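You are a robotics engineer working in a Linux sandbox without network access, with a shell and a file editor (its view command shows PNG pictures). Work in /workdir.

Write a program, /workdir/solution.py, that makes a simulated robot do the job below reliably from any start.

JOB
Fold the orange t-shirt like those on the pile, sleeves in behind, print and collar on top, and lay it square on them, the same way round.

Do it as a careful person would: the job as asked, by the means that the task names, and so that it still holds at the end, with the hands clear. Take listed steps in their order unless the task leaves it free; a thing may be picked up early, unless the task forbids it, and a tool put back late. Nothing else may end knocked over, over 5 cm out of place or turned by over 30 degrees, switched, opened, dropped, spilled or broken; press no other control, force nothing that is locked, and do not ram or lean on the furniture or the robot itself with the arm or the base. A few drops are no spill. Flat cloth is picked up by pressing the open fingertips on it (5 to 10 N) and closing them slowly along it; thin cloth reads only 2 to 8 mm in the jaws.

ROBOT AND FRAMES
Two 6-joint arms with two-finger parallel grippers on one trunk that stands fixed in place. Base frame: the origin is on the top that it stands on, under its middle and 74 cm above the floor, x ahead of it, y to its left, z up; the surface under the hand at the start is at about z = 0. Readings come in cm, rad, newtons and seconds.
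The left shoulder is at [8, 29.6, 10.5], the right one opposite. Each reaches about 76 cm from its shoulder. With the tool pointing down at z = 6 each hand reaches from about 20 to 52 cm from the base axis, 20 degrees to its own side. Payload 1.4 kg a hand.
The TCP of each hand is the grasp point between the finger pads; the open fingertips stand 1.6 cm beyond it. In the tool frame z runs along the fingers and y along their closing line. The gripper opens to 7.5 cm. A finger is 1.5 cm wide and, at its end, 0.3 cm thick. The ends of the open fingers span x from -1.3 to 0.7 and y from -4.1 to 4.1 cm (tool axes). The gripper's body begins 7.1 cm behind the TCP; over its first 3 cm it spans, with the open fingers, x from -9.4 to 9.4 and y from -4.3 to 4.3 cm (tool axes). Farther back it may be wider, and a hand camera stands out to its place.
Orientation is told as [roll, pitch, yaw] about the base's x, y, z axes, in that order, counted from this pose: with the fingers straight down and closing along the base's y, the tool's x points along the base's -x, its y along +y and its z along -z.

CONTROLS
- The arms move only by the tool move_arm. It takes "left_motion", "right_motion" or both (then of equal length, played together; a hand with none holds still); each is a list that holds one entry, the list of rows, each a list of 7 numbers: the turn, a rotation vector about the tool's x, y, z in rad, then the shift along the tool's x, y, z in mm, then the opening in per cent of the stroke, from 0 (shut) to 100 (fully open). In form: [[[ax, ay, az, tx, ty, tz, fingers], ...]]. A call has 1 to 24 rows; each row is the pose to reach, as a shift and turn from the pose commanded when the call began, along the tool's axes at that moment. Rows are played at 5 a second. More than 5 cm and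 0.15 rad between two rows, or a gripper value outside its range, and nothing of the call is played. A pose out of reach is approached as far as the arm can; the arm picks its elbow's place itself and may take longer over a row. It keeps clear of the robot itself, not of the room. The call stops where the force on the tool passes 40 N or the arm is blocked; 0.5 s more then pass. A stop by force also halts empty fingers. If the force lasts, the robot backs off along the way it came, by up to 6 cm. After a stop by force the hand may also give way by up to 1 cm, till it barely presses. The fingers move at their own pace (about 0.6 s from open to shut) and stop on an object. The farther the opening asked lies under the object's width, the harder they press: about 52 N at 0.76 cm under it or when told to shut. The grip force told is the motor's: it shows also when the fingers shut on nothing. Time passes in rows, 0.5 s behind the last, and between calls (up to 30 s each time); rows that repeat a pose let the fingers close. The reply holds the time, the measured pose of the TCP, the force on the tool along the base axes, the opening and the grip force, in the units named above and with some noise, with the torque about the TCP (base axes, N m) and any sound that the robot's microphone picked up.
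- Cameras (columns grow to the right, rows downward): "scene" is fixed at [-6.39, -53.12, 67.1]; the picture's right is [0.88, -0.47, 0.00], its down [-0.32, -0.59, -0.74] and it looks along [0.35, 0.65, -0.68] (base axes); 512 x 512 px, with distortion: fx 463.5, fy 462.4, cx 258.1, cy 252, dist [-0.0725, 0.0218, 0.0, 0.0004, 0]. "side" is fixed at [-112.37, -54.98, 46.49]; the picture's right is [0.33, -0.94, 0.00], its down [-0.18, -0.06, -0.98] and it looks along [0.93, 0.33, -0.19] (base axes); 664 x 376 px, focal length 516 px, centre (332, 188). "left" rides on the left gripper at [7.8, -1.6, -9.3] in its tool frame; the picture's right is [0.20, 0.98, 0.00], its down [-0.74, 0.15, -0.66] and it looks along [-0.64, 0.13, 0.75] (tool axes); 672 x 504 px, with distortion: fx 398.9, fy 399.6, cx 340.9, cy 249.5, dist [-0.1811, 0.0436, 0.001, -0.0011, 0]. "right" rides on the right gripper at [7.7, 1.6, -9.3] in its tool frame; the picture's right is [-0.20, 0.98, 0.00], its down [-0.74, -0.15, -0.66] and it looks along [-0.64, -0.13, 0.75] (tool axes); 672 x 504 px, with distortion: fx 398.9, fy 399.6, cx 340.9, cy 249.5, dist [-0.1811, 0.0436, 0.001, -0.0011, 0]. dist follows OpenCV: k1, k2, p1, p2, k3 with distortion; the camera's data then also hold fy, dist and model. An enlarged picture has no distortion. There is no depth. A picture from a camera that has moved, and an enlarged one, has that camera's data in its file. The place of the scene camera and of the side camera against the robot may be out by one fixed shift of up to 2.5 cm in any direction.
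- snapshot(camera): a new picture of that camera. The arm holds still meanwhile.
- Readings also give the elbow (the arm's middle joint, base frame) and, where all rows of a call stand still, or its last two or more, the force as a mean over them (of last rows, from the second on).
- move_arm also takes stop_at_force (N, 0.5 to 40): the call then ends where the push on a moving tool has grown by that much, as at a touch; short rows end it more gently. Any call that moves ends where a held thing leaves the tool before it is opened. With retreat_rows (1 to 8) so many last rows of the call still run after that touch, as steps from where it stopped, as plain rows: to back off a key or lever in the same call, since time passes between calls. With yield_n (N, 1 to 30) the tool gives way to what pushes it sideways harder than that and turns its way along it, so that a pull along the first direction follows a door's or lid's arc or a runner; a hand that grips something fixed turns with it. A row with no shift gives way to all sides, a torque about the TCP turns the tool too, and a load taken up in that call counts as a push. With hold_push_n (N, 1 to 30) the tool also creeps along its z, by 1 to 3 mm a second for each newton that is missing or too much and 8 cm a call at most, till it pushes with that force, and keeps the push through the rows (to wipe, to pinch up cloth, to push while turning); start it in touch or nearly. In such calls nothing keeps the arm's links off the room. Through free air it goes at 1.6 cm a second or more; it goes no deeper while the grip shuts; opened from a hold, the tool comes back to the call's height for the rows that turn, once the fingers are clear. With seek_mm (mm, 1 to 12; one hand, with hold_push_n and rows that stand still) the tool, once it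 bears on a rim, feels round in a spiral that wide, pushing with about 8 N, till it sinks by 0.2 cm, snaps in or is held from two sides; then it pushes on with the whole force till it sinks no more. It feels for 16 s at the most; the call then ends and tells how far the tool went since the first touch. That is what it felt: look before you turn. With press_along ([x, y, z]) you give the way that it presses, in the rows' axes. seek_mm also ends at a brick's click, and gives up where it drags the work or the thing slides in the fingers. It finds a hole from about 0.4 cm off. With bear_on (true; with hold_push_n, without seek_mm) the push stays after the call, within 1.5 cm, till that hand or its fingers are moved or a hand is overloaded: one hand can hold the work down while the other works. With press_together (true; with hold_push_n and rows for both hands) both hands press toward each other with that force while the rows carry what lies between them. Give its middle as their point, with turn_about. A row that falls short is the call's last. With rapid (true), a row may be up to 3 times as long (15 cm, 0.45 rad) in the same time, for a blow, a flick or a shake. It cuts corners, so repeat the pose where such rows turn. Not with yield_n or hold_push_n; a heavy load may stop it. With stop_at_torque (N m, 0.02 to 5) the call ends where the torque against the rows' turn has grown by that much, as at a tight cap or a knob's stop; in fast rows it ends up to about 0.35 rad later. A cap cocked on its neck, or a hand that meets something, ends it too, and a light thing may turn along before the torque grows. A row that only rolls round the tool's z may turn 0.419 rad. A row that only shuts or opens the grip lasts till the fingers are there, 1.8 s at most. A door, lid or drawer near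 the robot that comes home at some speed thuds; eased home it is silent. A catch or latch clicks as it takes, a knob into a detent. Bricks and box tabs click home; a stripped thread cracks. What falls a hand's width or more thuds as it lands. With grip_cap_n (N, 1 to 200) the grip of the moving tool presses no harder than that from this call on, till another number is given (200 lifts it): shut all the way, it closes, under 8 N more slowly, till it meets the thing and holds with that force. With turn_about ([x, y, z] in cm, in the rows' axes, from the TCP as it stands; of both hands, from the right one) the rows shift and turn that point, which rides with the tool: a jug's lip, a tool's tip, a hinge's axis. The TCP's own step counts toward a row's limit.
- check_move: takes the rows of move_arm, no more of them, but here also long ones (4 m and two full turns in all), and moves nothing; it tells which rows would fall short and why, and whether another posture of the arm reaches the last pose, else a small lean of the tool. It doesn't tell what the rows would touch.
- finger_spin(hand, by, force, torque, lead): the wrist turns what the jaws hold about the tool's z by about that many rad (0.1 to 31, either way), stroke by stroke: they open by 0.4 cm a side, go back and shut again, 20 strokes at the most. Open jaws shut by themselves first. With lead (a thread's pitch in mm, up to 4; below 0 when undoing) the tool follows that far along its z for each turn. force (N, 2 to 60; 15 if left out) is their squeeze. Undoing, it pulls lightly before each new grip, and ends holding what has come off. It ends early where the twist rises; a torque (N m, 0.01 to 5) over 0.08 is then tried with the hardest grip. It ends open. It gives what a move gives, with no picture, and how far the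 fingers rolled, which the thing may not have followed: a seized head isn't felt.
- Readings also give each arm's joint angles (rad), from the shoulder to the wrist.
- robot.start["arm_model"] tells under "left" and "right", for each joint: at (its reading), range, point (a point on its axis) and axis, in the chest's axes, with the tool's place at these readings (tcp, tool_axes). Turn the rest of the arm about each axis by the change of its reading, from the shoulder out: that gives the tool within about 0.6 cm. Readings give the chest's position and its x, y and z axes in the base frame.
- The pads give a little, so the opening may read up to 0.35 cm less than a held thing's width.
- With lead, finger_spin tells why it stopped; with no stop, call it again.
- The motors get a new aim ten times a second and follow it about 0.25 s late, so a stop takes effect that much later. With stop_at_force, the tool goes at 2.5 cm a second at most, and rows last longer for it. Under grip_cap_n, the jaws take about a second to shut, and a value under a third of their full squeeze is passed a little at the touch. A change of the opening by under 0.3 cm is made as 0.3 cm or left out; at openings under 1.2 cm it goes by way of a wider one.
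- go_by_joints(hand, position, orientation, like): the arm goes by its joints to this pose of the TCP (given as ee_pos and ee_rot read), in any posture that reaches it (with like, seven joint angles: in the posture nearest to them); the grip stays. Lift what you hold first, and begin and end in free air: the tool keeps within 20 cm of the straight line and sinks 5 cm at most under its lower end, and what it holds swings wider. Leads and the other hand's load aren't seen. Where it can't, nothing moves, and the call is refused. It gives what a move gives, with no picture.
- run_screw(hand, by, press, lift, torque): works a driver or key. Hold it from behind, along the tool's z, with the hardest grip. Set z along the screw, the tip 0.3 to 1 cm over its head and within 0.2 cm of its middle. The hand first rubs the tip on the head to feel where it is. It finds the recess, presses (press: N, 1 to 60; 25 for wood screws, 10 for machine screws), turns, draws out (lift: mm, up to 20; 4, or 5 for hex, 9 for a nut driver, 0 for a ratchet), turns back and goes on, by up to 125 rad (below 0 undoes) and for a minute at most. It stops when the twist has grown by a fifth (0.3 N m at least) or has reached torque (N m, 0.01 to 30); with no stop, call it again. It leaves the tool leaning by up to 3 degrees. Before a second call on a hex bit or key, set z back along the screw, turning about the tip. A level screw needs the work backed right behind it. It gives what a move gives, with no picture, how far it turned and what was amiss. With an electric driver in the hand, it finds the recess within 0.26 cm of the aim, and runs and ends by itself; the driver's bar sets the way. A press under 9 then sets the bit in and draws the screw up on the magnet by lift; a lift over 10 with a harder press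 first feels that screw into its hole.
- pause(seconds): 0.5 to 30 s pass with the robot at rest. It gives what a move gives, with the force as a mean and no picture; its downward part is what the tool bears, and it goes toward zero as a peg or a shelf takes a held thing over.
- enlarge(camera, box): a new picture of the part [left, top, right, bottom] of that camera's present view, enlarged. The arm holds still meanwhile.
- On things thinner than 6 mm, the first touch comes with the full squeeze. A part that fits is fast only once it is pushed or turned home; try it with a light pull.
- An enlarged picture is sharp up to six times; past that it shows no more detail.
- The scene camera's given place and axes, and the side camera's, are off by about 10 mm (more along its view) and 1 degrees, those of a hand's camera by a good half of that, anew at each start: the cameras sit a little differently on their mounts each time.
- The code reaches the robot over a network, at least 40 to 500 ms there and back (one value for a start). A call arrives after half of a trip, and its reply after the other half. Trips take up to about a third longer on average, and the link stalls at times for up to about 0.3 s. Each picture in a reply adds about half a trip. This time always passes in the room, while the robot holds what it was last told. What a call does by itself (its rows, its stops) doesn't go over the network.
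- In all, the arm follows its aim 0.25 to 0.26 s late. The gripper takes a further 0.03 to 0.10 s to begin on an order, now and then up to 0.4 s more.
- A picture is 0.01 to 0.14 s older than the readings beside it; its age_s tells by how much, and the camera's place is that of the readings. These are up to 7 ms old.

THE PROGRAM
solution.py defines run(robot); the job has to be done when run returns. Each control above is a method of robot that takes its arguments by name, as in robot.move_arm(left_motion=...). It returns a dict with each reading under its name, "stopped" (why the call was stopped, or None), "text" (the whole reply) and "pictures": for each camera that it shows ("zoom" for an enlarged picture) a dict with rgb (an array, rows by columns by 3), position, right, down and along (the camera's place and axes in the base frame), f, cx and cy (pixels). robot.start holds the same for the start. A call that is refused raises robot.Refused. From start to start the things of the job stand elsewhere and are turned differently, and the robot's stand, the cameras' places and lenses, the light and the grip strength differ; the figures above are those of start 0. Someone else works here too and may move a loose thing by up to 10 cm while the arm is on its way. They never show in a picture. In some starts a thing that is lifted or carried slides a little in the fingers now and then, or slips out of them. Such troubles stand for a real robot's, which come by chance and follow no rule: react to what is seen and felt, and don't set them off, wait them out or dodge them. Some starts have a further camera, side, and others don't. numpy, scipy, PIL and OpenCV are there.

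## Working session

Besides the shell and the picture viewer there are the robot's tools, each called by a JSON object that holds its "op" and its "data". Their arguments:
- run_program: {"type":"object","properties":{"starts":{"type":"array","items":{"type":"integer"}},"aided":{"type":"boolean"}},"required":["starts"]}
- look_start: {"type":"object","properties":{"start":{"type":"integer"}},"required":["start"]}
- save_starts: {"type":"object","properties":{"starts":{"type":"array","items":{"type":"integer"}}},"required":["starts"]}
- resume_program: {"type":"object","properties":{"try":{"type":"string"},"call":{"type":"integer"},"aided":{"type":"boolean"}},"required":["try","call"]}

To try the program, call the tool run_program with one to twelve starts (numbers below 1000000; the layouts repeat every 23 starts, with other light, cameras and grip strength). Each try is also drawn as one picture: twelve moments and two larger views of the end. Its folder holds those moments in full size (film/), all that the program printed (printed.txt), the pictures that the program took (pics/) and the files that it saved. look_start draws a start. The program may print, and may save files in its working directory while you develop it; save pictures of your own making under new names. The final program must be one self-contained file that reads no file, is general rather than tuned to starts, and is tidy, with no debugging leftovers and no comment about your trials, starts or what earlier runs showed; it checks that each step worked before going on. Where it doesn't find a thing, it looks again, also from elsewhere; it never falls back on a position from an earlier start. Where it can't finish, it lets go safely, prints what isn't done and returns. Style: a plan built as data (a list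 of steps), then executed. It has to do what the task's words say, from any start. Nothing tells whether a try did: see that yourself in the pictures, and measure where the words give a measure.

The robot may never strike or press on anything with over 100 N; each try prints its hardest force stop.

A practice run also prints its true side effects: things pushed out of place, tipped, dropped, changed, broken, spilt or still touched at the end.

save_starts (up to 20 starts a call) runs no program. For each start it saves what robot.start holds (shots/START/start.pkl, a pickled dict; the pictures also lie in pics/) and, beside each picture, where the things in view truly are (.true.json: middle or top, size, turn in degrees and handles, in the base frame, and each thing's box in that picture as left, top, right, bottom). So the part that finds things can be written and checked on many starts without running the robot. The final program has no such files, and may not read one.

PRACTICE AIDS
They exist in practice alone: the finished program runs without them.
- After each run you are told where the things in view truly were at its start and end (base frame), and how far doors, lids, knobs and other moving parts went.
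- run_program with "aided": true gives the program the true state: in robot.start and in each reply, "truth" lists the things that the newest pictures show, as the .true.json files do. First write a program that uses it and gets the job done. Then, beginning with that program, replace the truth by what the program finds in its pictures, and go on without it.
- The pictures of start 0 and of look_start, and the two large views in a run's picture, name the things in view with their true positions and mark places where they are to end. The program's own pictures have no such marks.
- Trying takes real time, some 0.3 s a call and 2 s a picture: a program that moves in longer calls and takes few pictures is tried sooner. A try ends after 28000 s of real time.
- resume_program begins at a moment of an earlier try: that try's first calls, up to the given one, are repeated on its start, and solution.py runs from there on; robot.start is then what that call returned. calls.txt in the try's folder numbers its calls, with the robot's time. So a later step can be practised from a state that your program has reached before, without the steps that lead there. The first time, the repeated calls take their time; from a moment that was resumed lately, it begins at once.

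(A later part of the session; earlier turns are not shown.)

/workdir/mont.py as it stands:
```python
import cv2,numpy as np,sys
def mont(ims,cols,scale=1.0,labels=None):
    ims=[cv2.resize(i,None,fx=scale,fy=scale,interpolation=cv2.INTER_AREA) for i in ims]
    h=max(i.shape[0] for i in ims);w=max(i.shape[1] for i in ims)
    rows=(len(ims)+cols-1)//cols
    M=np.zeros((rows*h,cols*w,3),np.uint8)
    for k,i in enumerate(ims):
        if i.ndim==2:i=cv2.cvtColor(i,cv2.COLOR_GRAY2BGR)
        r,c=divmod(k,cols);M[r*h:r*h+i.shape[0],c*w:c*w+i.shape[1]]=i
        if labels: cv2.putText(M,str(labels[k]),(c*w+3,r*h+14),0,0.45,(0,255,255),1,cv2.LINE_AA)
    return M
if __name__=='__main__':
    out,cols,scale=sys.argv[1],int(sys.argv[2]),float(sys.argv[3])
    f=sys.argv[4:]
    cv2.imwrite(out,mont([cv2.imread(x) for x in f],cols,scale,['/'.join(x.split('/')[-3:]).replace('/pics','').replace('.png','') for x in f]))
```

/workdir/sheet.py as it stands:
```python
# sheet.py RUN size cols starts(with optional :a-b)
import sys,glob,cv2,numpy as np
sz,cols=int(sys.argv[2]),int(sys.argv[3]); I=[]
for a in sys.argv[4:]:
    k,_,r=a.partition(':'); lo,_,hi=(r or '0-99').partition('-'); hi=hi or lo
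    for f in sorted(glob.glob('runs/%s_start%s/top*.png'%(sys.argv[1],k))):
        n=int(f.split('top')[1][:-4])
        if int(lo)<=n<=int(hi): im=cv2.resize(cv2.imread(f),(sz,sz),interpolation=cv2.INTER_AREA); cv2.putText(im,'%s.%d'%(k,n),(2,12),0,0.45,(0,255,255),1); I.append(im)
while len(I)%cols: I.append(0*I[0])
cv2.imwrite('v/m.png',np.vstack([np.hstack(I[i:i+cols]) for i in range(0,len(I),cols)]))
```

View /workdir/v/m.png

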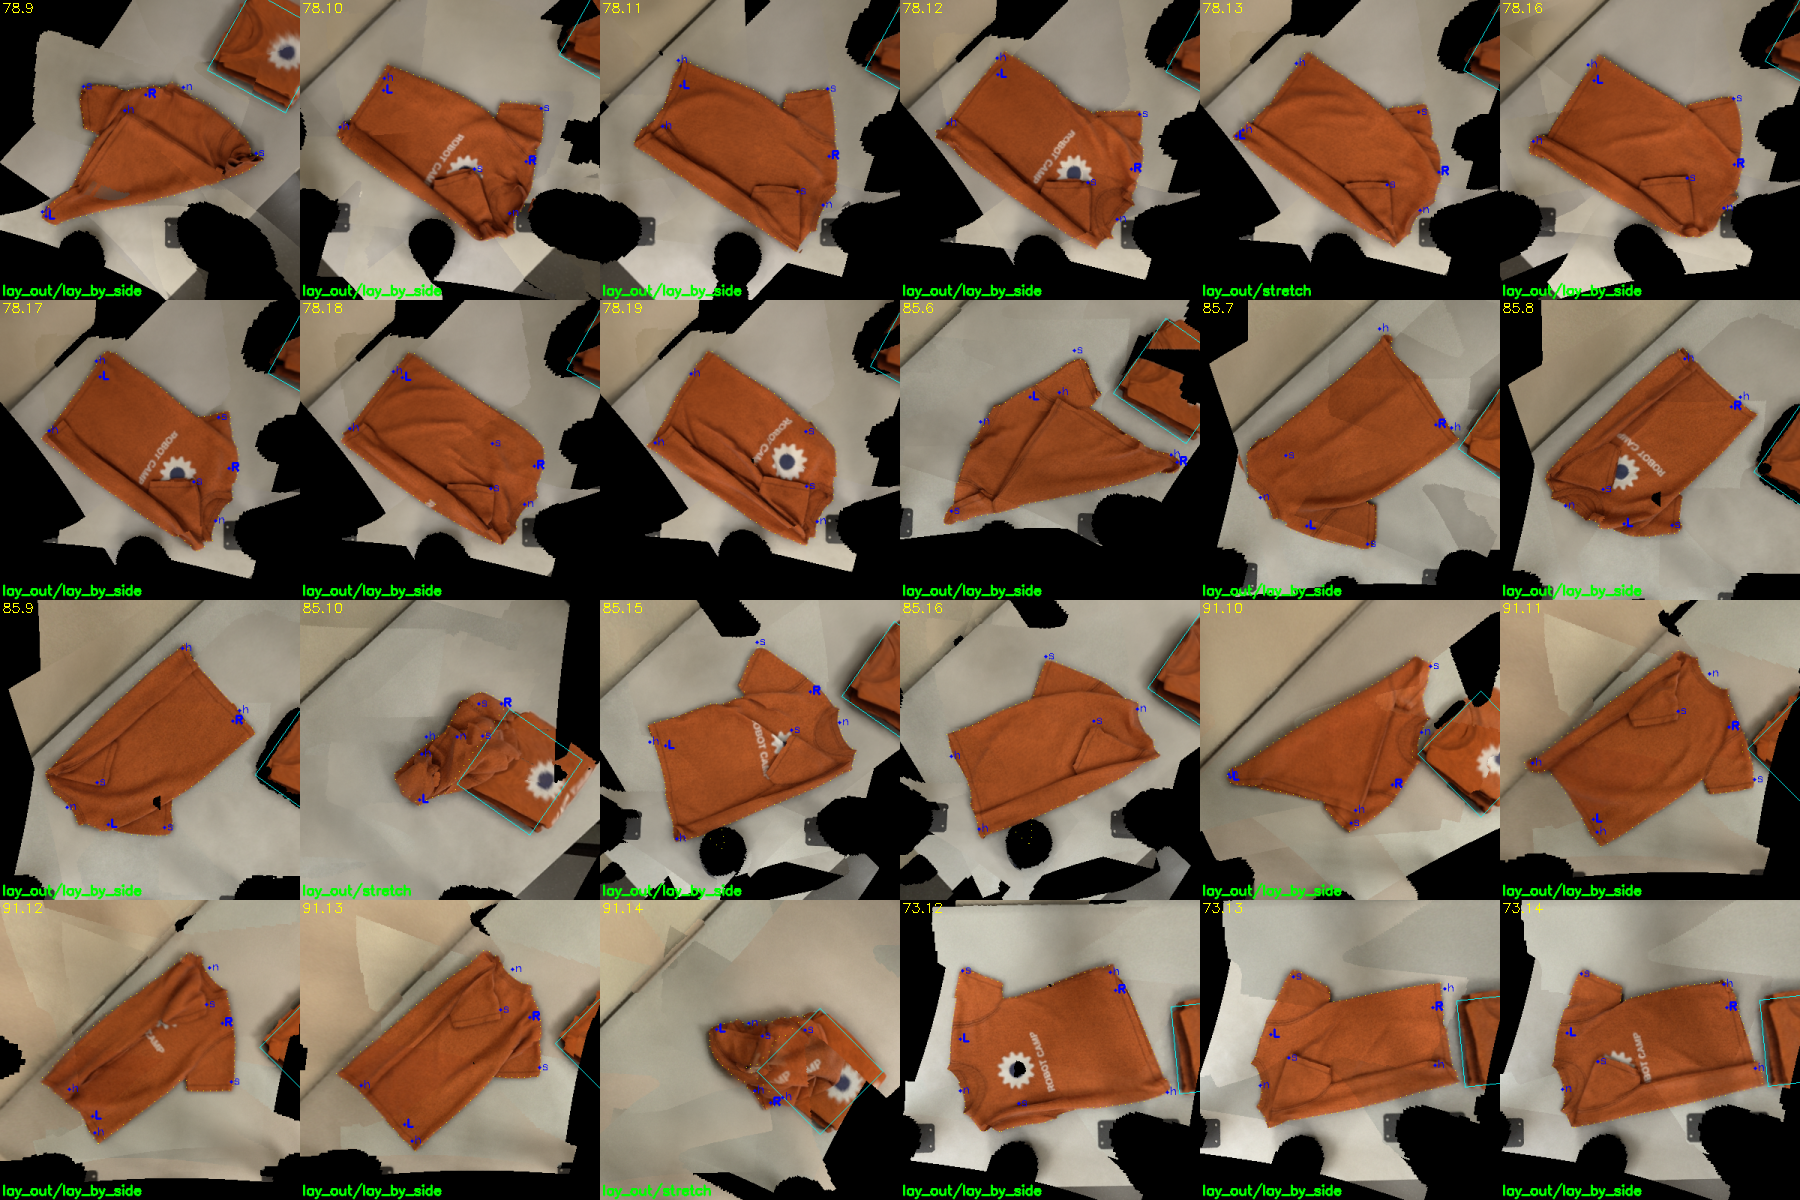

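```bash
cd /workdir && rm -f v/m.png && python3 sheet.py 037 300 6 69:9-14 70:8-11 278:8-9 79:5-10 82:8-12 73:16
```

```text
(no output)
```

View /workdir/v/m.png

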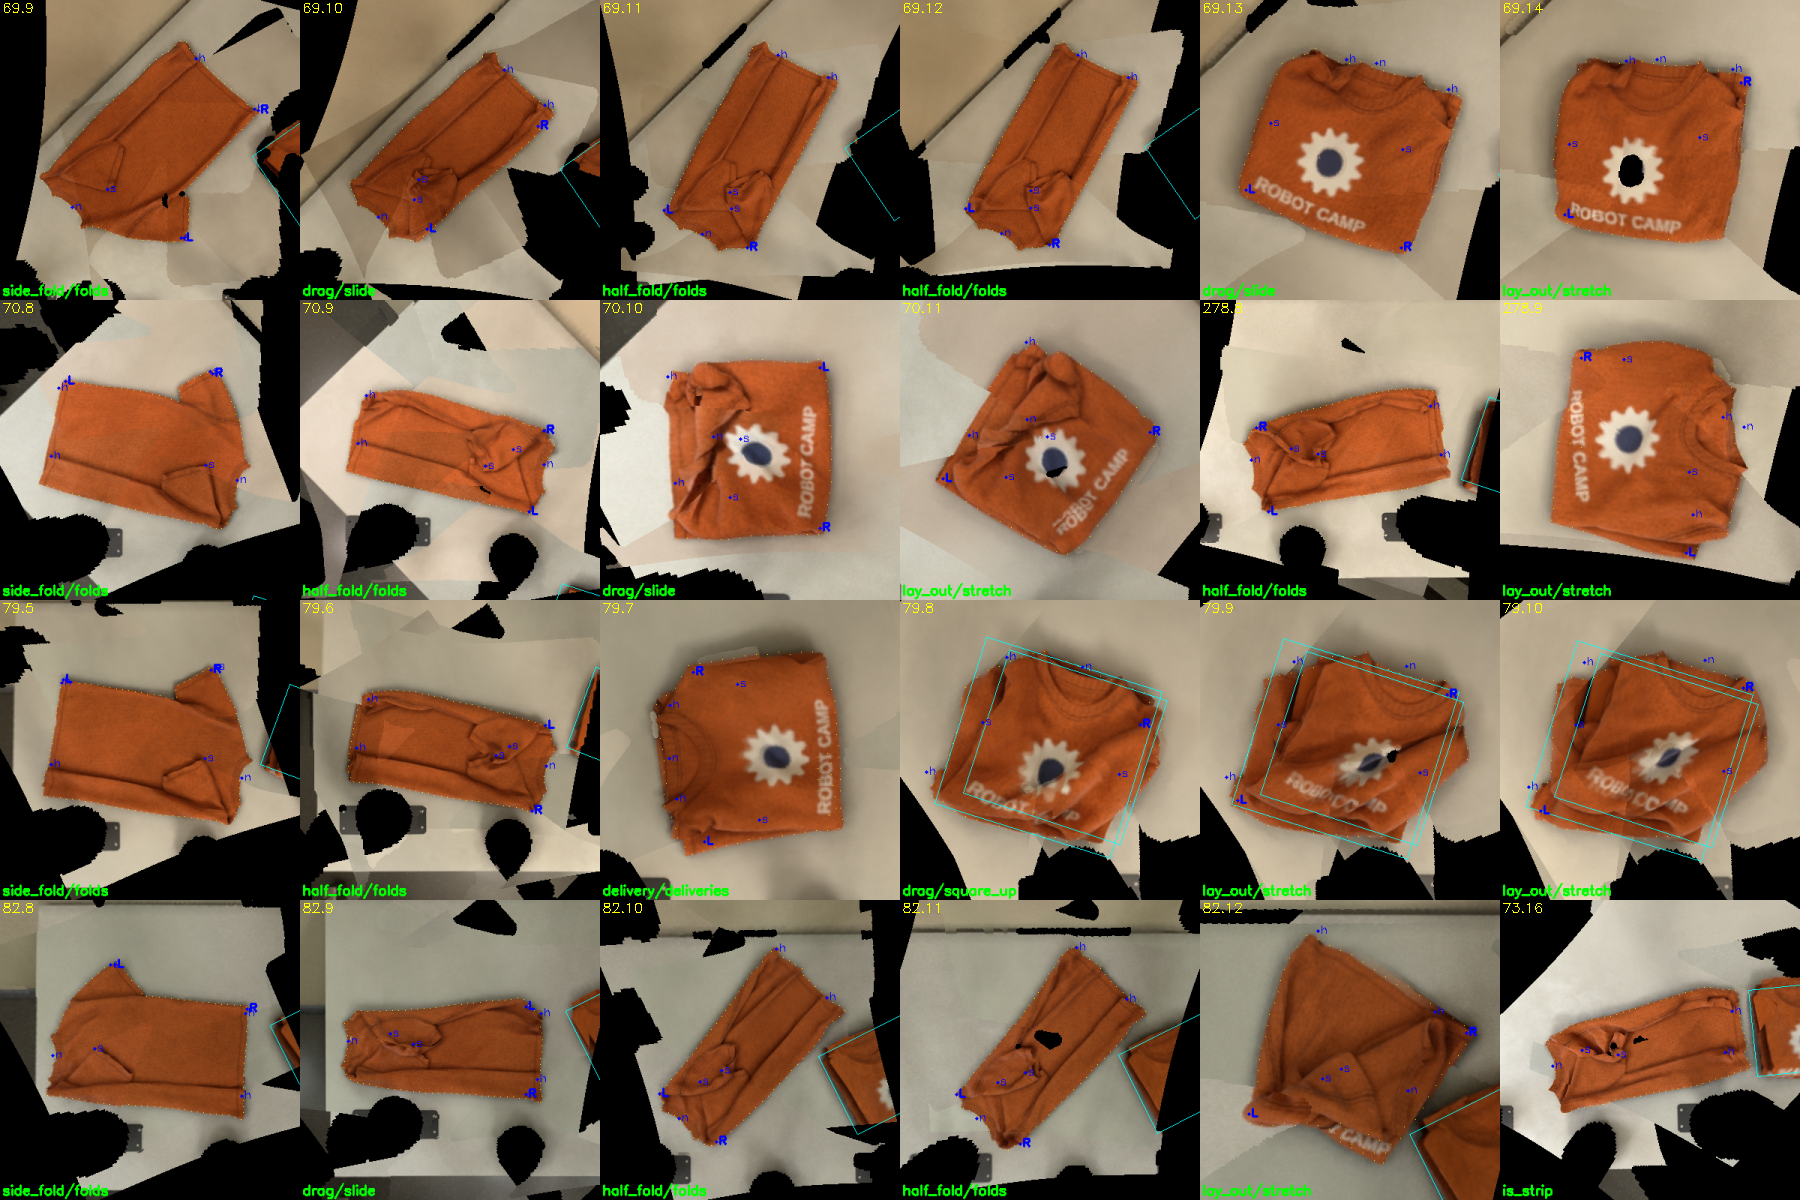

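```bash
cd /workdir && sed -n 1,200p runs/037_start79/brief.txt | grep -n -A30 "LOOK 5" | cut -c1-260; ls runs/037_start79/pics | sed -n 30,70p | tr '\n' ' '; ls runs/037_start79
```

```text
24:LOOK 5 @162 t=231 real=763 cpu=36 area 1379 print 0 views 2
25-   ok is_half_open [26.8 36.6] -100 [11.4 11.1]
26-  > side_fold/folds [26.8 36.6] -99 1 cost 0.2 after 0 L[43.1 33.5] R[45.4 -2. ]
27-   widths 0.19 0.35
28-LOOK 6 @179 t=257 real=841 cpu=39 area 1065 print 0 views 4
29-   ok is_strip [26.8 37.1] -101 [22.7 47.1]
30-  > half_fold/folds [26.8 37.1] -101 1 47.11975826345892 (21, 0.336) cost 4.0 after 0 L[27.9 -8.8] R[ 7.4 -5.6]
31-   widths 0.24 0.3
32-LOOK 7 @201 t=288 real=994 cpu=43 area 547 print 58 views 4
33-   ok is_packet [27.3 -2.3] 95 [24.5 23.2]
34-  > delivery/deliveries [27.3 -2.3] 95 -1 [ 17.3 -24.2] -18 -1 4.0 cost 3.3 after 0 L[13.9 15.4] R[36.6 16.9]
35-   widths 0.35 0.38
36-LOOK 8 @234 t=336 real=1324 cpu=47 area 568 print 63 views 3
37-   pile [ 28.4 -27.8] -108.0 [22.  20.1] 4.0 true ([29.3, -27.9], -109.0) ([29.1, -27.5], -111.0)
38-   TRUE corners [11.1  8.5] [-13.9   7.9] [-15.8 -13.3] [10.8 -4.9] neck [-1.1 10. ] top 9.8 piles ([29.3, -27.9], -109.0) ([29.1, -27.5], -111.0)
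39-   ok is_stacked [ 17.2 -22.1] -17 [24.5 23.2]
40-  > drag/square_up [ 17.2 -22.1] -17 -1 [ 17.6 -23.9] -18 -1 4.0 cost 0.0 after 0 R[ 31.4 -37.8]
41-   widths 0.65
42-LOOK 9 @253 t=362 real=1430 cpu=49 area 583 print 41 views 3
43-   TRUE corners [12.1 10.1] [-16.5   6.4] [-15.6 -12.9] [10.9 -5.1] neck [ 3.4 11.5] top 10.7 piles ([29.2, -27.3], -106.0) ([29.0, -27.2], -109.0)
44-  > lay_out/stretch [15.1 19.8] -100 1 36.0 42.0 cost 0.6 after 0 L[ 21.4 -11.2] R[ 35.5 -39.1]
45-#258 work move real=1481 t=371.4 L4(21.3,-11.4,1.4) e(-0.2,-0.8,2.6) F(-3.1,4.7,-2.5) w4.4 R4(36.4,-39.8,4.5) e(1.5,-0.9,5.1) F(-0.8,-0.1,2.7) w4.4 stopped in row 4 (right hand): the force on the tool passed its limit at 40 N (the readings are from after th
46-  !! A move had to be broken off: stopped in row 4 (right hand): the force on the tool passed its limit at 40 N (the readings are from after the stop); the commanded pose is now the measured one.
47-   span 32.3
48-LOOK 10 @270 t=385 real=1520 cpu=52 area 595 print 50 views 3
49-   TRUE corners [11.  12.1] [-16.6   6.7] [-14.4 -14. ] [11.  -5.4] neck [ 3.9 12.4] top 9.7 piles ([29.3, -27.5], -104.0) ([29.1, -27.5], -107.0)
50-  > lay_out/stretch [15.5 19.9] -100 1 36.0 42.0 cost 0.8 after 0 L[ 20.3 -12.4] R[ 36.7 -39.4]
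51-#275 work move real=1559 t=393.1 L4(20.0,-12.1,1.3) e(-0.1,-0.3,2.5) F(-0.5,3.6,-1.1) w4.48 R4(37.2,-40.1,4.4) e(1.1,-0.9,5.1) F(-0.8,0.4,2.1) w4.48 stopped in row 4 (right hand): the force on the tool passed its limit at 40 N (the readings are from after t
52-  !! A move had to be broken off: stopped in row 4 (right hand): the force on the tool passed its limit at 40 N (the readings are from after the stop); the commanded pose is now the measured one.
53-   span 33.0
54-LOOK 11 @287 t=407 real=1603 cpu=54 area 595 print 50 views 3
025_left.png 028_left.json 028_left.png 032_left.json 032_left.png 035_left.json 035_left.png 039_left.json 039_left.png 043_left.json 043_left.png 047_right.json 047_right.png 050_right.json 050_right.png 054_right.json 054_right.png 057_right.json 057_right.png 061_right.json 061_right.png 064_right.json 064_right.png 068_right.json 068_right.png 072_right.json 072_right.png 076_right.json 076_right.png 080_left.json 080_left.png 081_right.json 081_right.png 098_left.json 098_left.png 099_right.json 099_right.png 116_left.json 116_left.png 117_right.json 117_right.png brief.txt
calls.txt
dev.txt
film
film.png
log.pkl
mask00.pkl
mask01.pkl
mask02.pkl
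mask03.pkl
mask04.pkl
mask05.pkl
mask06.pkl
mask07.pkl
mask08.pkl
mask09.pkl
mask10.pkl
mask11.pkl
mask12.pkl
mask13.pkl
mask14.pkl
mask15.pkl
mask16.pkl
pics
printed.txt
solution.py
state00.pkl
state01.pkl
state02.pkl
state03.pkl
state04.pkl
state05.pkl
state06.pkl
state07.pkl
state08.pkl
state09.pkl
state10.pkl
state11.pkl
state12.pkl
state13.pkl
state14.pkl
state15.pkl
state16.pkl
top00.png
top01.png
top02.png
top03.png
top04.png
top05.png
top06.png
top07.png
top08.png
top09.png
top10.png
top11.png
top12.png
top13.png
top14.png
top15.png
top16.png
```

```bash
cd /workdir && d=runs/037_start79; sed -n '/LOOK 6/,/LOOK 8/p' $d/dev.txt | cut -c1-200 | grep -v look; rm -f v/m.png; python3 mont.py v/m.png 4 0.7 $(ls $d/pics/*.png | awk -F/ '{n=$4+0; if (n>=183 && n<=236) print}'); ls $d/pics/*.png | awk -F/ '{n=$4+0; if (n>=183 && n<=236) printf $4" "}'
```

```text
LOOK 6 @179 t=257 real=841 cpu=39 area 1065 print 0 views 4
   ok is_strip [26.8 37.1] -101 [22.7 47.1]
  > half_fold/folds [26.8 37.1] -101 1 47.11975826345892 (21, 0.336) cost 4.0 after 0 L[27.9 -8.8] R[ 7.4 -5.6]
#182 work move real=845 t=262.8 L14(27.2,-9.0,8.6) e(-0.3,-0.7,-0.3) F(-7.0,6.4,-3.7) w3.97 R14(7.0,-6.2,8.6) e(0.1,0.5,-0.4) F(0.1,3.3,1.8) w3.97
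#183 work move real=846 t=263.8 L2(27.4,-9.3,3.8) e(-0.4,-0.4,-0.2) F(-0.5,-1.9,3.2) w3.97 R2(7.3,-6.0,3.5) e(-0.1,-0.4,-0.5) F(-2.0,0.8,2.3) w3.97
#184 work move real=847 t=264.5 L1(28.8,-8.9,3.8) e(0.9,-0.1,-0.2) F(1.3,-3.2,3.5) w3.97 R1(7.6,-5.4,3.6) e(0.2,0.2,-0.4) F(-1.4,-0.7,-3.7) w3.97
#185 work move real=853 t=265.9 L4(28.5,-8.5,0.7) e(0.8,-0.6,2.0) F(-0.1,-2.6,9.9) w3.97 R4(7.6,-5.1,0.5) e(0.1,1.6,1.4) F(-2.0,-1.5,9.9) w3.97
#186 work move real=869 t=267.9 L7(27.9,-8.1,0.7) e(1.1,-1.8,2.6) F(3.2,-5.1,10.6) w0.27 R7(8.5,-4.1,0.6) e(-0.3,2.4,1.9) F(-4.2,-3.0,7.0) w0.46
#187 work move real=883 t=269.3 L2(27.5,-7.5,1.7) e(0.3,0.2,-0.3) F(-2.8,1.5,-2.9) w0.24 R2(8.4,-4.0,2.3) e(-0.2,0.8,0.2) F(-0.2,0.5,-4.5) w0.3
   widths 0.24 0.3
#188 work snap real=884
#189 work snap real=887
#190 work move real=938 t=275.1 L24(38.8,-4.0,17.5) e(0.7,0.6,-1.5) F(11.5,-5.5,3.8) w0.24 R24(20.1,-6.7,19.6) e(0.2,0.6,-0.0) F(-0.5,-4.3,-4.6) w0.27
#191 work move real=963 t=278.5 L14(35.7,17.3,2.1) e(0.3,0.4,0.3) F(0.3,-0.4,2.6) w0.24 R14(16.5,15.0,2.6) e(0.2,0.0,0.8) F(0.5,0.6,3.8) w0.27
#192 work snap real=964
#193 work snap real=966
#194 work move real=974 t=279.7 L1(35.8,17.4,1.7) e(0.3,0.6,-0.1) F(0.7,-0.4,2.6) w2.54 R1(16.2,15.7,2.7) e(-0.1,0.8,0.8) F(-1.4,2.7,3.6) w2.46
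#195 work move real=982 t=281.1 L4(36.8,20.8,8.4) e(0.3,0.8,-0.9) F(-0.9,-1.4,-3.2) w2.54 R4(14.0,13.6,9.2) e(-0.1,0.9,-0.3) F(1.0,-0.5,-3.8) w2.46
LOOK 7 @201 t=288 real=994 cpu=43 area 547 print 58 views 4
   ok is_packet [27.3 -2.3] 95 [24.5 23.2]
#204 work move real=997 t=292.5 L10(27.3,26.1,21.4) e(0.0,0.5,-0.0) F(0.3,-1.0,3.3) w7.51 R10(36.4,-31.1,29.2) e(0.8,0.1,0.7) F(1.8,0.3,5.2) w7.48
#205 work paus real=998 t=293.6
#206 work snap real=1000
#207 work move real=1001 t=294.9 L2(27.3,26.1,21.4) e(-0.0,0.5,-0.0) F(0.0,-0.3,2.3) w7.51 R2(30.4,-29.5,29.5) e(-0.2,-0.2,0.0) F(-1.6,1.3,1.9) w7.48
#208 work paus real=1002 t=296.1
#209 work snap real=1003
#210 work move real=1004 t=297.4 L2(27.3,26.0,21.4) e(-0.0,0.4,-0.0) F(0.3,0.8,2.7) w7.51 R2(31.3,-38.6,25.9) e(0.6,-1.0,-0.3) F(0.8,1.4,-2.7) w7.48
#211 work paus real=1005 t=298.5
#212 work snap real=1006
  > delivery/deliveries [27.3 -2.3] 95 -1 [ 17.3 -24.2] -18 -1 4.0 cost 3.3 after 0 L[13.9 15.4] R[36.6 16.9]
#213 work move real=1011 t=303.8 L17(14.0,16.3,8.9) e(0.2,0.1,-0.3) F(1.5,0.2,2.9) w5.21 R17(36.0,17.5,9.4) e(-0.1,1.2,0.3) F(-8.6,-8.5,-4.9) w5.18
#214 work move real=1013 t=304.8 L2(14.1,15.9,4.3) e(0.2,0.5,-0.0) F(0.6,-1.8,2.0) w5.21 R2(36.0,17.3,3.5) e(-0.6,0.4,-0.8) F(3.2,4.3,1.4) w5.18
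#215 work move real=1020 t=305.9 L1(14.0,15.2,3.9) e(0.0,-0.2,-0.4) F(0.6,4.7,-0.4) w5.21 R1(37.5,17.3,4.6) e(0.9,0.3,0.3) F(-7.4,-7.3,-3.5) w5.18
#216 work move real=1032 t=307.5 L5(14.1,15.2,1.0) e(0.3,0.7,1.6) F(0.6,-1.4,13.3) w5.21 R5(37.1,16.6,0.7) e(1.1,1.0,2.6) F(1.1,2.4,4.6) w5.16
#217 work move real=1051 t=309.4 L7(15.9,15.4,1.0) e(0.4,1.5,1.9) F(-5.0,4.0,10.3) w0.78 R7(35.9,17.0,0.8) e(1.9,2.5,3.6) F(7.8,7.0,8.6) w0.38
#218 work move real=1064 t=310.9 L2(16.2,15.1,1.9) e(0.5,-0.1,-0.4) F(-0.8,0.6,-3.9) w0.35 R2(35.7,17.3,2.8) e(0.7,0.7,0.5) F(-1.5,-2.9,-3.6) w0.38
   widths 0.35 0.38
#219 work snap real=1065
#220 work snap real=1067
#221 work move real=1149 t=316.5 L24(22.6,-14.0,24.9) e(0.0,0.1,0.1) F(-1.1,-0.4,3.0) w0.35 R24(20.7,-32.6,24.6) e(0.4,0.2,0.9) F(1.4,1.7,4.1) w0.38
#222 work move real=1252 t=320.0 L15(37.7,-20.6,6.6) e(0.1,-0.3,1.0) F(-6.5,10.1,-0.4) w0.35 R15(32.1,-39.1,6.1) e(0.8,-0.7,0.6) F(-4.4,2.7,-1.1) w0.38
#223 work snap real=1256
#224 work snap real=1258
#225 work move real=1295 t=325.8 L1(37.7,-20.7,6.7) e(0.1,-0.5,1.2) F(-4.7,9.1,-1.4) w2.54 R1(32.2,-39.1,6.1) e(0.9,-0.7,0.6) F(-4.2,2.9,-1.6) w2.46
#226 work move real=1306 t=327.2 L4(36.3,-18.5,12.4) e(0.1,-0.5,-1.1) F(0.5,0.3,-4.1) w2.54 R4(32.0,-41.0,14.2) e(1.0,-0.8,0.2) F(1.0,1.6,-2.4) w2.46
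LOOK 8 @234 t=336 real=1324 cpu=47 area 568 print 63 views 3
193_left.png 194_right.png 208_left.png 209_right.png 212_left.png 213_right.png 221_left.png 222_right.png 225_left.png 226_right.png 232_left.png 233_right.png 236_left.png 
```

View /workdir/v/m.png

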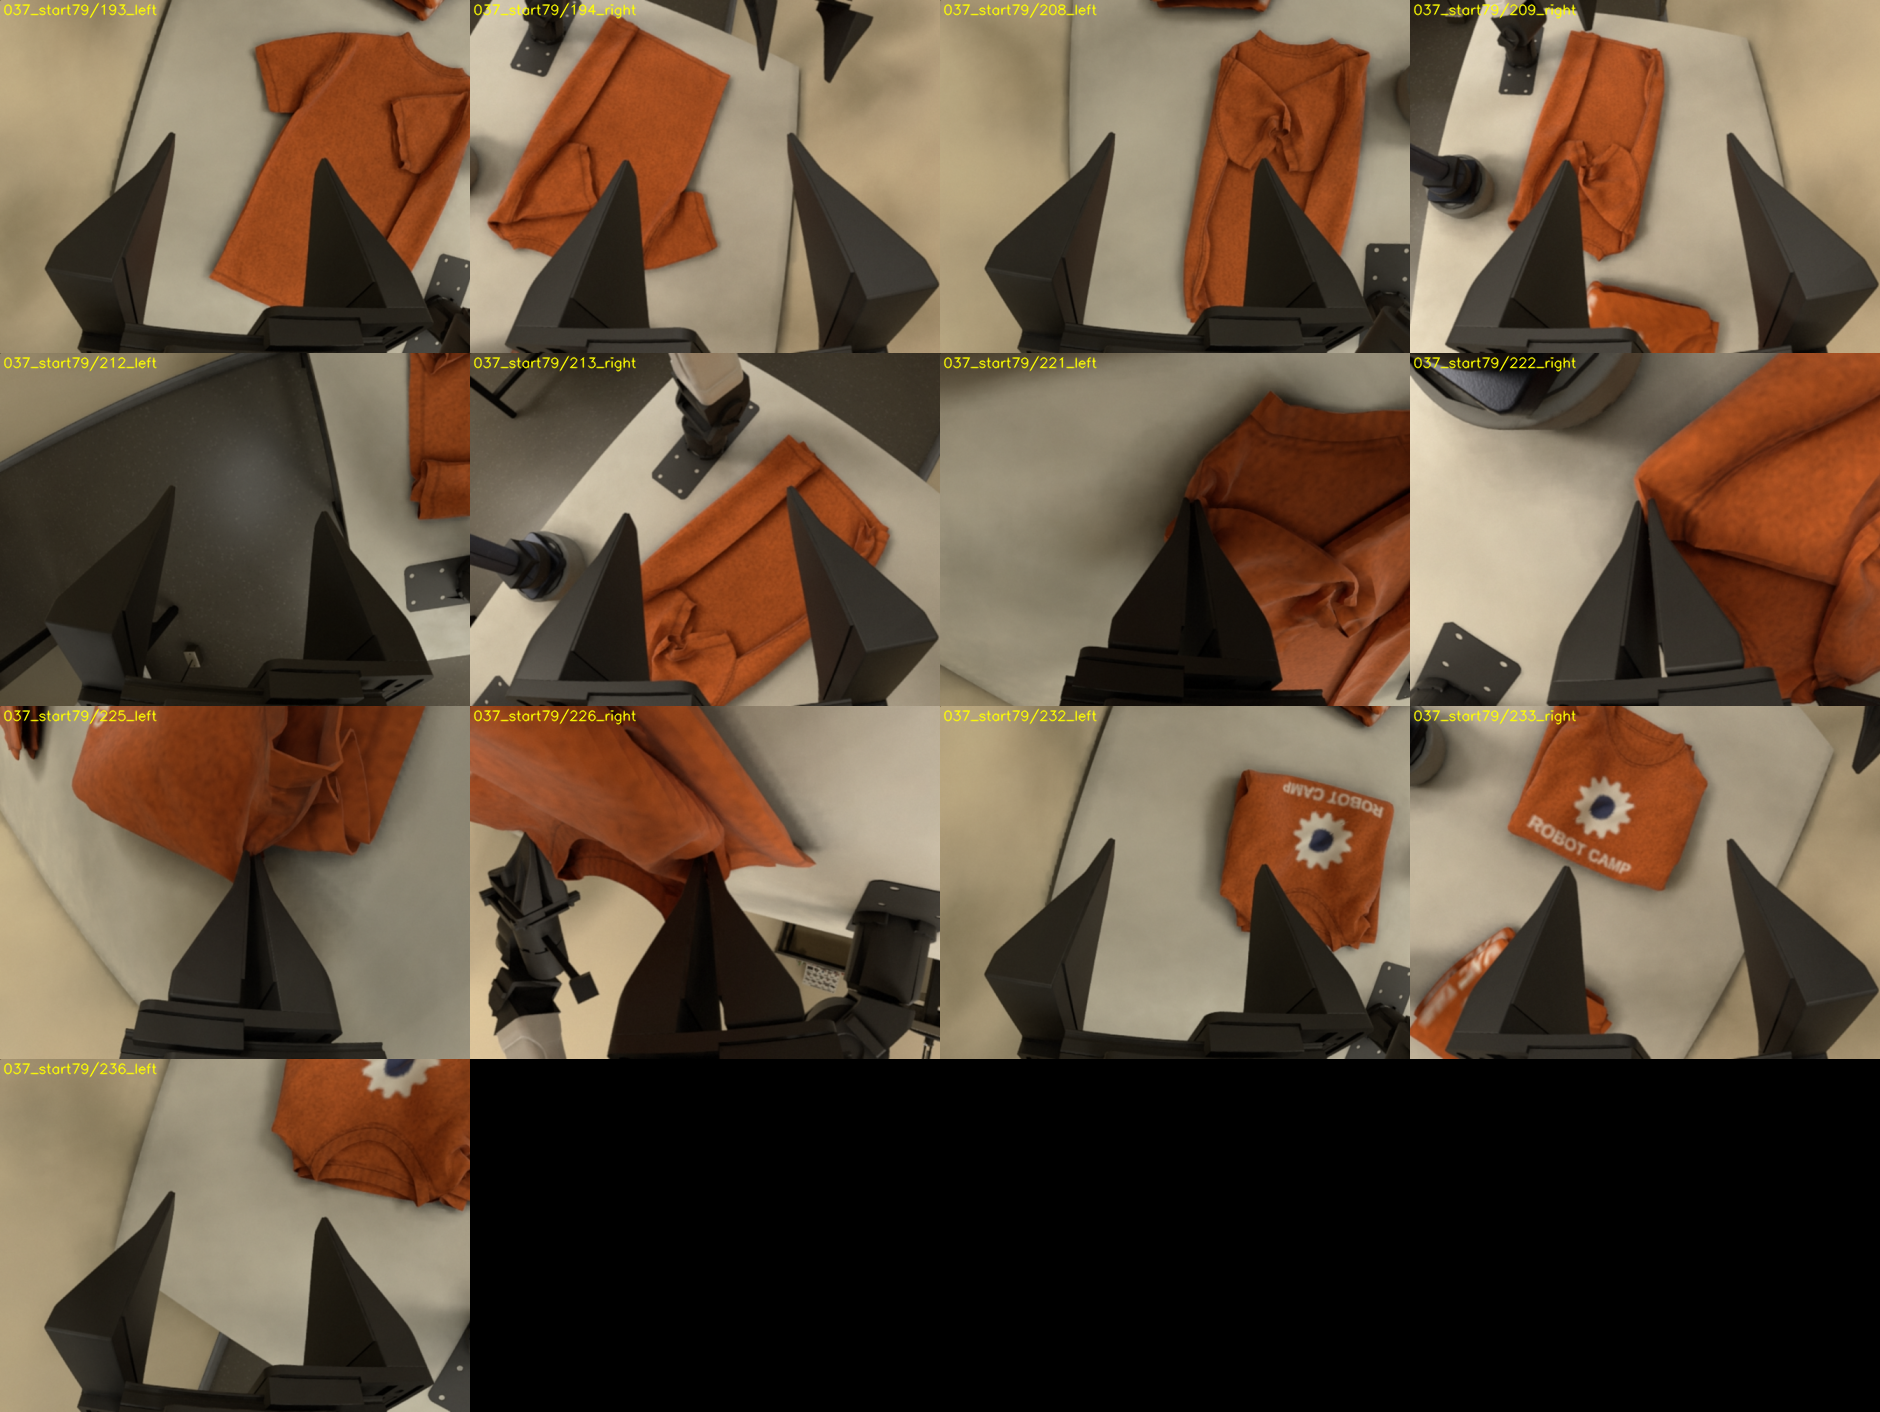

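```bash
cd /workdir && d=runs/037_start79; rm -f v/m.png; F=$(ls $d/pics/*.png | awk -F/ '{n=$4+0; if (n>=250 && n<=278) print}'); echo $F | wc -w; python3 mont.py v/m.png 4 0.65 $F
```

```text
7
```

View /workdir/v/m.png

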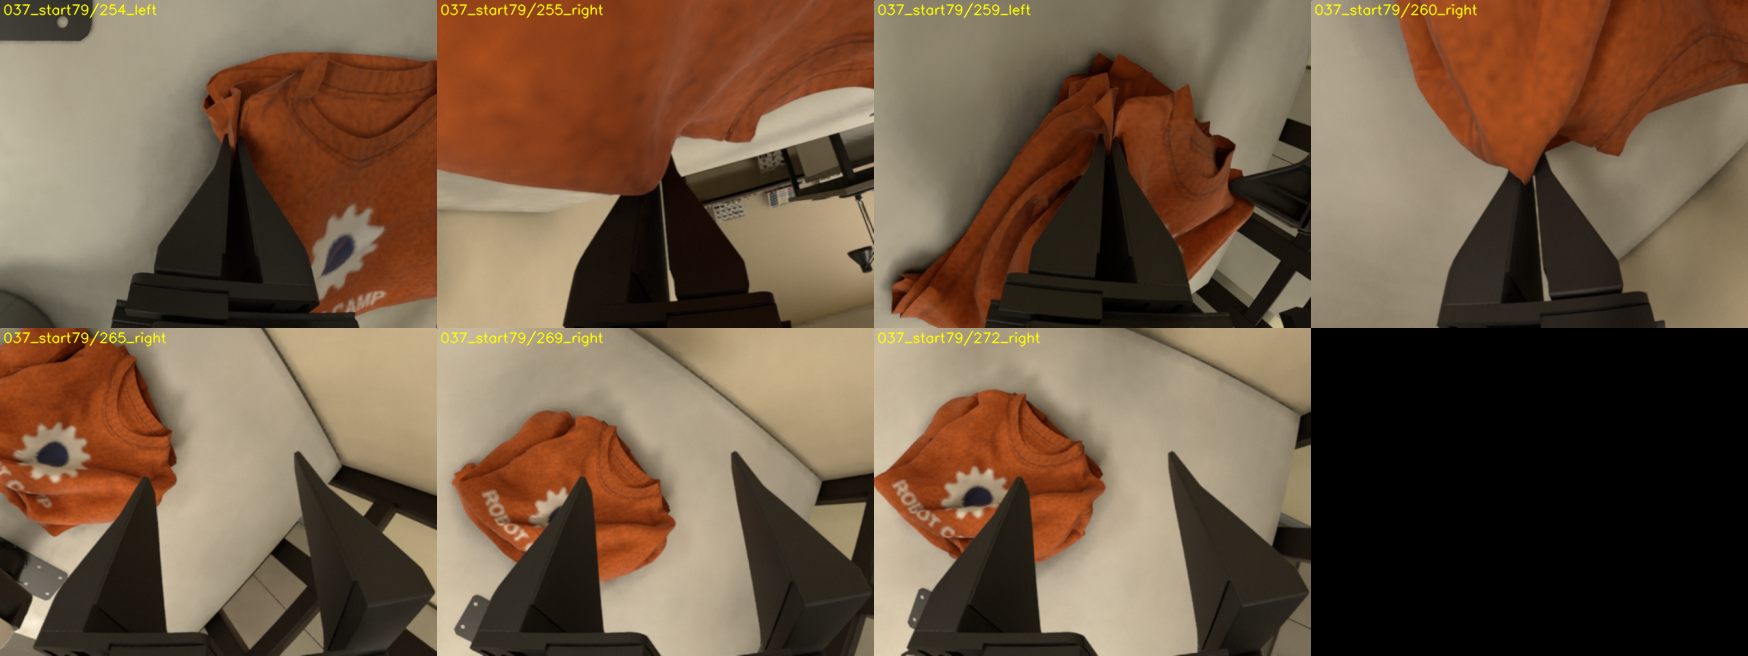

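```bash
cd /workdir && cat rooms.py maps.py | head -90; cat dry2.py
```

```text
import numpy as np
from lib import *
PILES={0:(40,-43,-52),3:(42,-31.5,-37),5:(44,-28.5,-63),6:(51,-37,-17),7:(48,-40,-53),8:(41,-44,-51),9:(50,-45,-28),11:(47,-26,-59),14:(41,-37,-64),16:(42,-42,-31),17:(52,-37,-30),18:(41,-40,-18),20:(49,-43,-65),22:(39,-35,-43),
2:(23,-52,-107),4:(27,-49,-86),10:(29,-28,-109),13:(29,-25,-63),15:(29,-42,-102),19:(26,-37,-84),1:(-22,-21,-135),12:(-18,-21,-115),21:(-25,-21,-155)}
def room_of(k):
    r=Room(); H=lambda a:heading(np.radians(a))
    if k in (2,4,10,13,15,19): r.walls=[(H(0),62)]; r.edges=[(H(90),38),(H(180),7)]
    elif k in (1,12,21): r.walls=[(H(-45),49)]; r.edges=[(H(135),22)]
    else: r.walls=[(H(45),48)]; r.edges=[(H(135),22),(H(-135),22)]
    x,y,a=PILES[k]; r.pile=Pile(np.array([x,y],float),np.radians(a+90),np.array([21.5,23.]),4.1); return r
from rooms import *
def mapimg(room,shapes=(),title='',cell=0.35):
    g=Grid((20,-8),58,cell); c=room.clearance(g.points)
    im=np.where((c>0)[...,None],235,120).astype(np.uint8).repeat(3,-1); im[room.pile.distance(g.points)<0]=(0,120,255)
    for h,ch in zip(HANDS,(0,2)): im[...,ch]=np.where((room.strain(h,g.points)<2)&(c>0),200,im[...,ch])
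    im=np.ascontiguousarray(im[::-1,::-1]); n=len(im)-1
    px=lambda p:(n-((np.asarray(p)[...,:2]-g.corner)/g.cell)[...,::-1]).round().astype(np.int32)
    p=room.pile; cv2.polylines(im,[px([p.centre,p.centre+10*p.axes[1]])],False,(0,0,0),1)
    for pts,col in shapes: cv2.polylines(im,[px(pts)],True,col,1)
    cv2.putText(im,title,(3,14),0,0.45,(0,0,0),1); return im
def sheet(ims,cols,name='v/m.png'):
    ims=list(ims)+[ims[0]*0]*(-len(ims)%cols)
    cv2.imwrite(name,np.vstack([np.hstack(ims[i:i+cols]) for i in range(0,len(ims),cols)]))
def rect(P,w,a,b): return P.on_table([[-w/2,a],[w/2,a],[w/2,b],[0,b-2],[-w/2,b]])
if __name__=='__main__':
    import sys; W=21.6; ims=[]
    for k in map(int,sys.argv[1:]):
        room=room_of(k)
        for hand,sense in itertools.product(HANDS,(1,-1)):
            c,P=next(placements(lambda p:spread_cost(room,p,W,hand),[sense])); t=TOWS[tow_costs(room,P,W).argmin()]
            ims.append(mapimg(room,[(P.on_table(np.minimum(PATTERN,[W/2,99])),(200,0,0)),(rect(folded(towed(P,*t)),W,0,24),(0,0,255))],'L%d %s %d c%.0f'%(k,hand,sense,c)))
    sheet(ims,4)
# whole-program dry run with a kinematic robot and scripted shapes:  dry2.py layout seed
import os,sys; os.makedirs('/tmp/dry/%s'%sys.argv[1],exist_ok=True); os.chdir('/tmp/dry/%s'%sys.argv[1]); os.system('rm -f *')
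import fake,solution as S,numpy as np,pickle,time,rooms
from solution import Placement,heading,PATTERN,inside
k=int(sys.argv[1]); rng=np.random.default_rng(int(sys.argv[2])); rb=fake.Fake(k); R=rooms.room_of(k); W=21.3
def cached(n,place):
    o=pickle.load(open('/workdir/cache/009_start%s.pkl'%n,'rb')); return place(o['rim'][::5])
c=np.array(rb.start['truth'][0]['centre'][:2]); st={'poly':cached('2_look0',lambda r:r-r.mean(0)+c),'gear':None,'P':None}
def noisy(P,s=1.0):
    c=P.on_table([0,15]); a=P.collar+s*0.05*rng.normal(); return Placement(c+s*1.2*rng.normal(size=2)-15*heading(a),a,P.sense)
def cm(views,grid,h,pile=None):
    m=inside(st['poly'],grid.points)
    if h>4: m|=R.pile.distance(grid.points)<0
    if st['gear'] is not None: m&=np.linalg.norm(grid.points-st['gear'],axis=-1)>4
    return 1.0*m,np.ones(m.shape,bool)
S.cloth_map=cm; S.print_height=lambda v,m,g:g; S.find_pile=lambda *a:None
def survey(arms,eyes): vars(arms.room).update(vars(R)); R.pile.size=np.array([20.8,22.2]); return c
S.survey=survey
STRIP=np.clip(PATTERN,[-W/2,-9],[W/2,99]); PACK=S.CORNERS*[W,23.7]; last={}
for n in "lay_out side_fold half_fold drag delivery".split():
    def g(*a,f=getattr(S,n),n=n): o=f(*a); [setattr(q,'last',(n,a)) for G in o for q in G.values()]; o.name=n+'/'+sys._getframe(1).f_code.co_name; return o
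    setattr(S,n,g)
perform=S.perform
def perf(arms,move):
    perform(arms,move); n,a=next(iter(move.grips.values())).last; gear=None; P=st['P']; sh=st.get('sh')
    if n=='lay_out':
        P=noisy(a[1]); f=rng.choice([-1,1])
        if len(a[0])==1: sh=cached('2_look1',lambda r:(r-r.mean(0))[:,::-1]-[24,0])
        elif a[2]==38: P=Placement(P.on_table([-W/2,-22.3]),P.collar,P.sense); sh=np.minimum(PATTERN,[W/2,99]); st['up']=not st.get('up',rng.random()<.5); gear=[-3,25] if st['up'] else None
        elif rng.random()<0.6: sh=(PATTERN-[5,18])@np.array([[.641,.767],[-.767,.641]])*[1,f]; sh=sh[sh[:,0]<1]
        else: sh=np.minimum(PATTERN[:,::-1]-[36,0],[1,99])
    if n=='side_fold': sh=STRIP
    if n=='half_fold': P=noisy(S.folded(S.towed(P,*a[3])),.7); sh=PACK
    if n=='drag': sh=a[0].on_shirt(st['poly']) if a[0].collar==0 else sh; P=noisy(a[2],.4)
    if n=='delivery': P=noisy(a[2],1.5)
    if sh is PACK: gear=[0,7.5]
    st.update(P=P,sh=sh,poly=P.on_table(sh),gear=None if gear is None else P.on_table(gear))
S.perform=perf
S.MOST_MOVES=18; t=time.time(); S.run(rb); print(open('brief.txt').read() if len(sys.argv)>3 else 'L%d '%k+' '.join(l.split()[1].split('/')[l.split()[1].startswith('lay_out')]+':'+l.split('after ')[1].split()[0] if l.startswith('  >') else l.strip() for l in open('brief.txt') if not l.startswith(('LOOK','   ok','   wid','   pile','SURV','   TRUE','   span','   sides'))),round(time.time()-t))
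```

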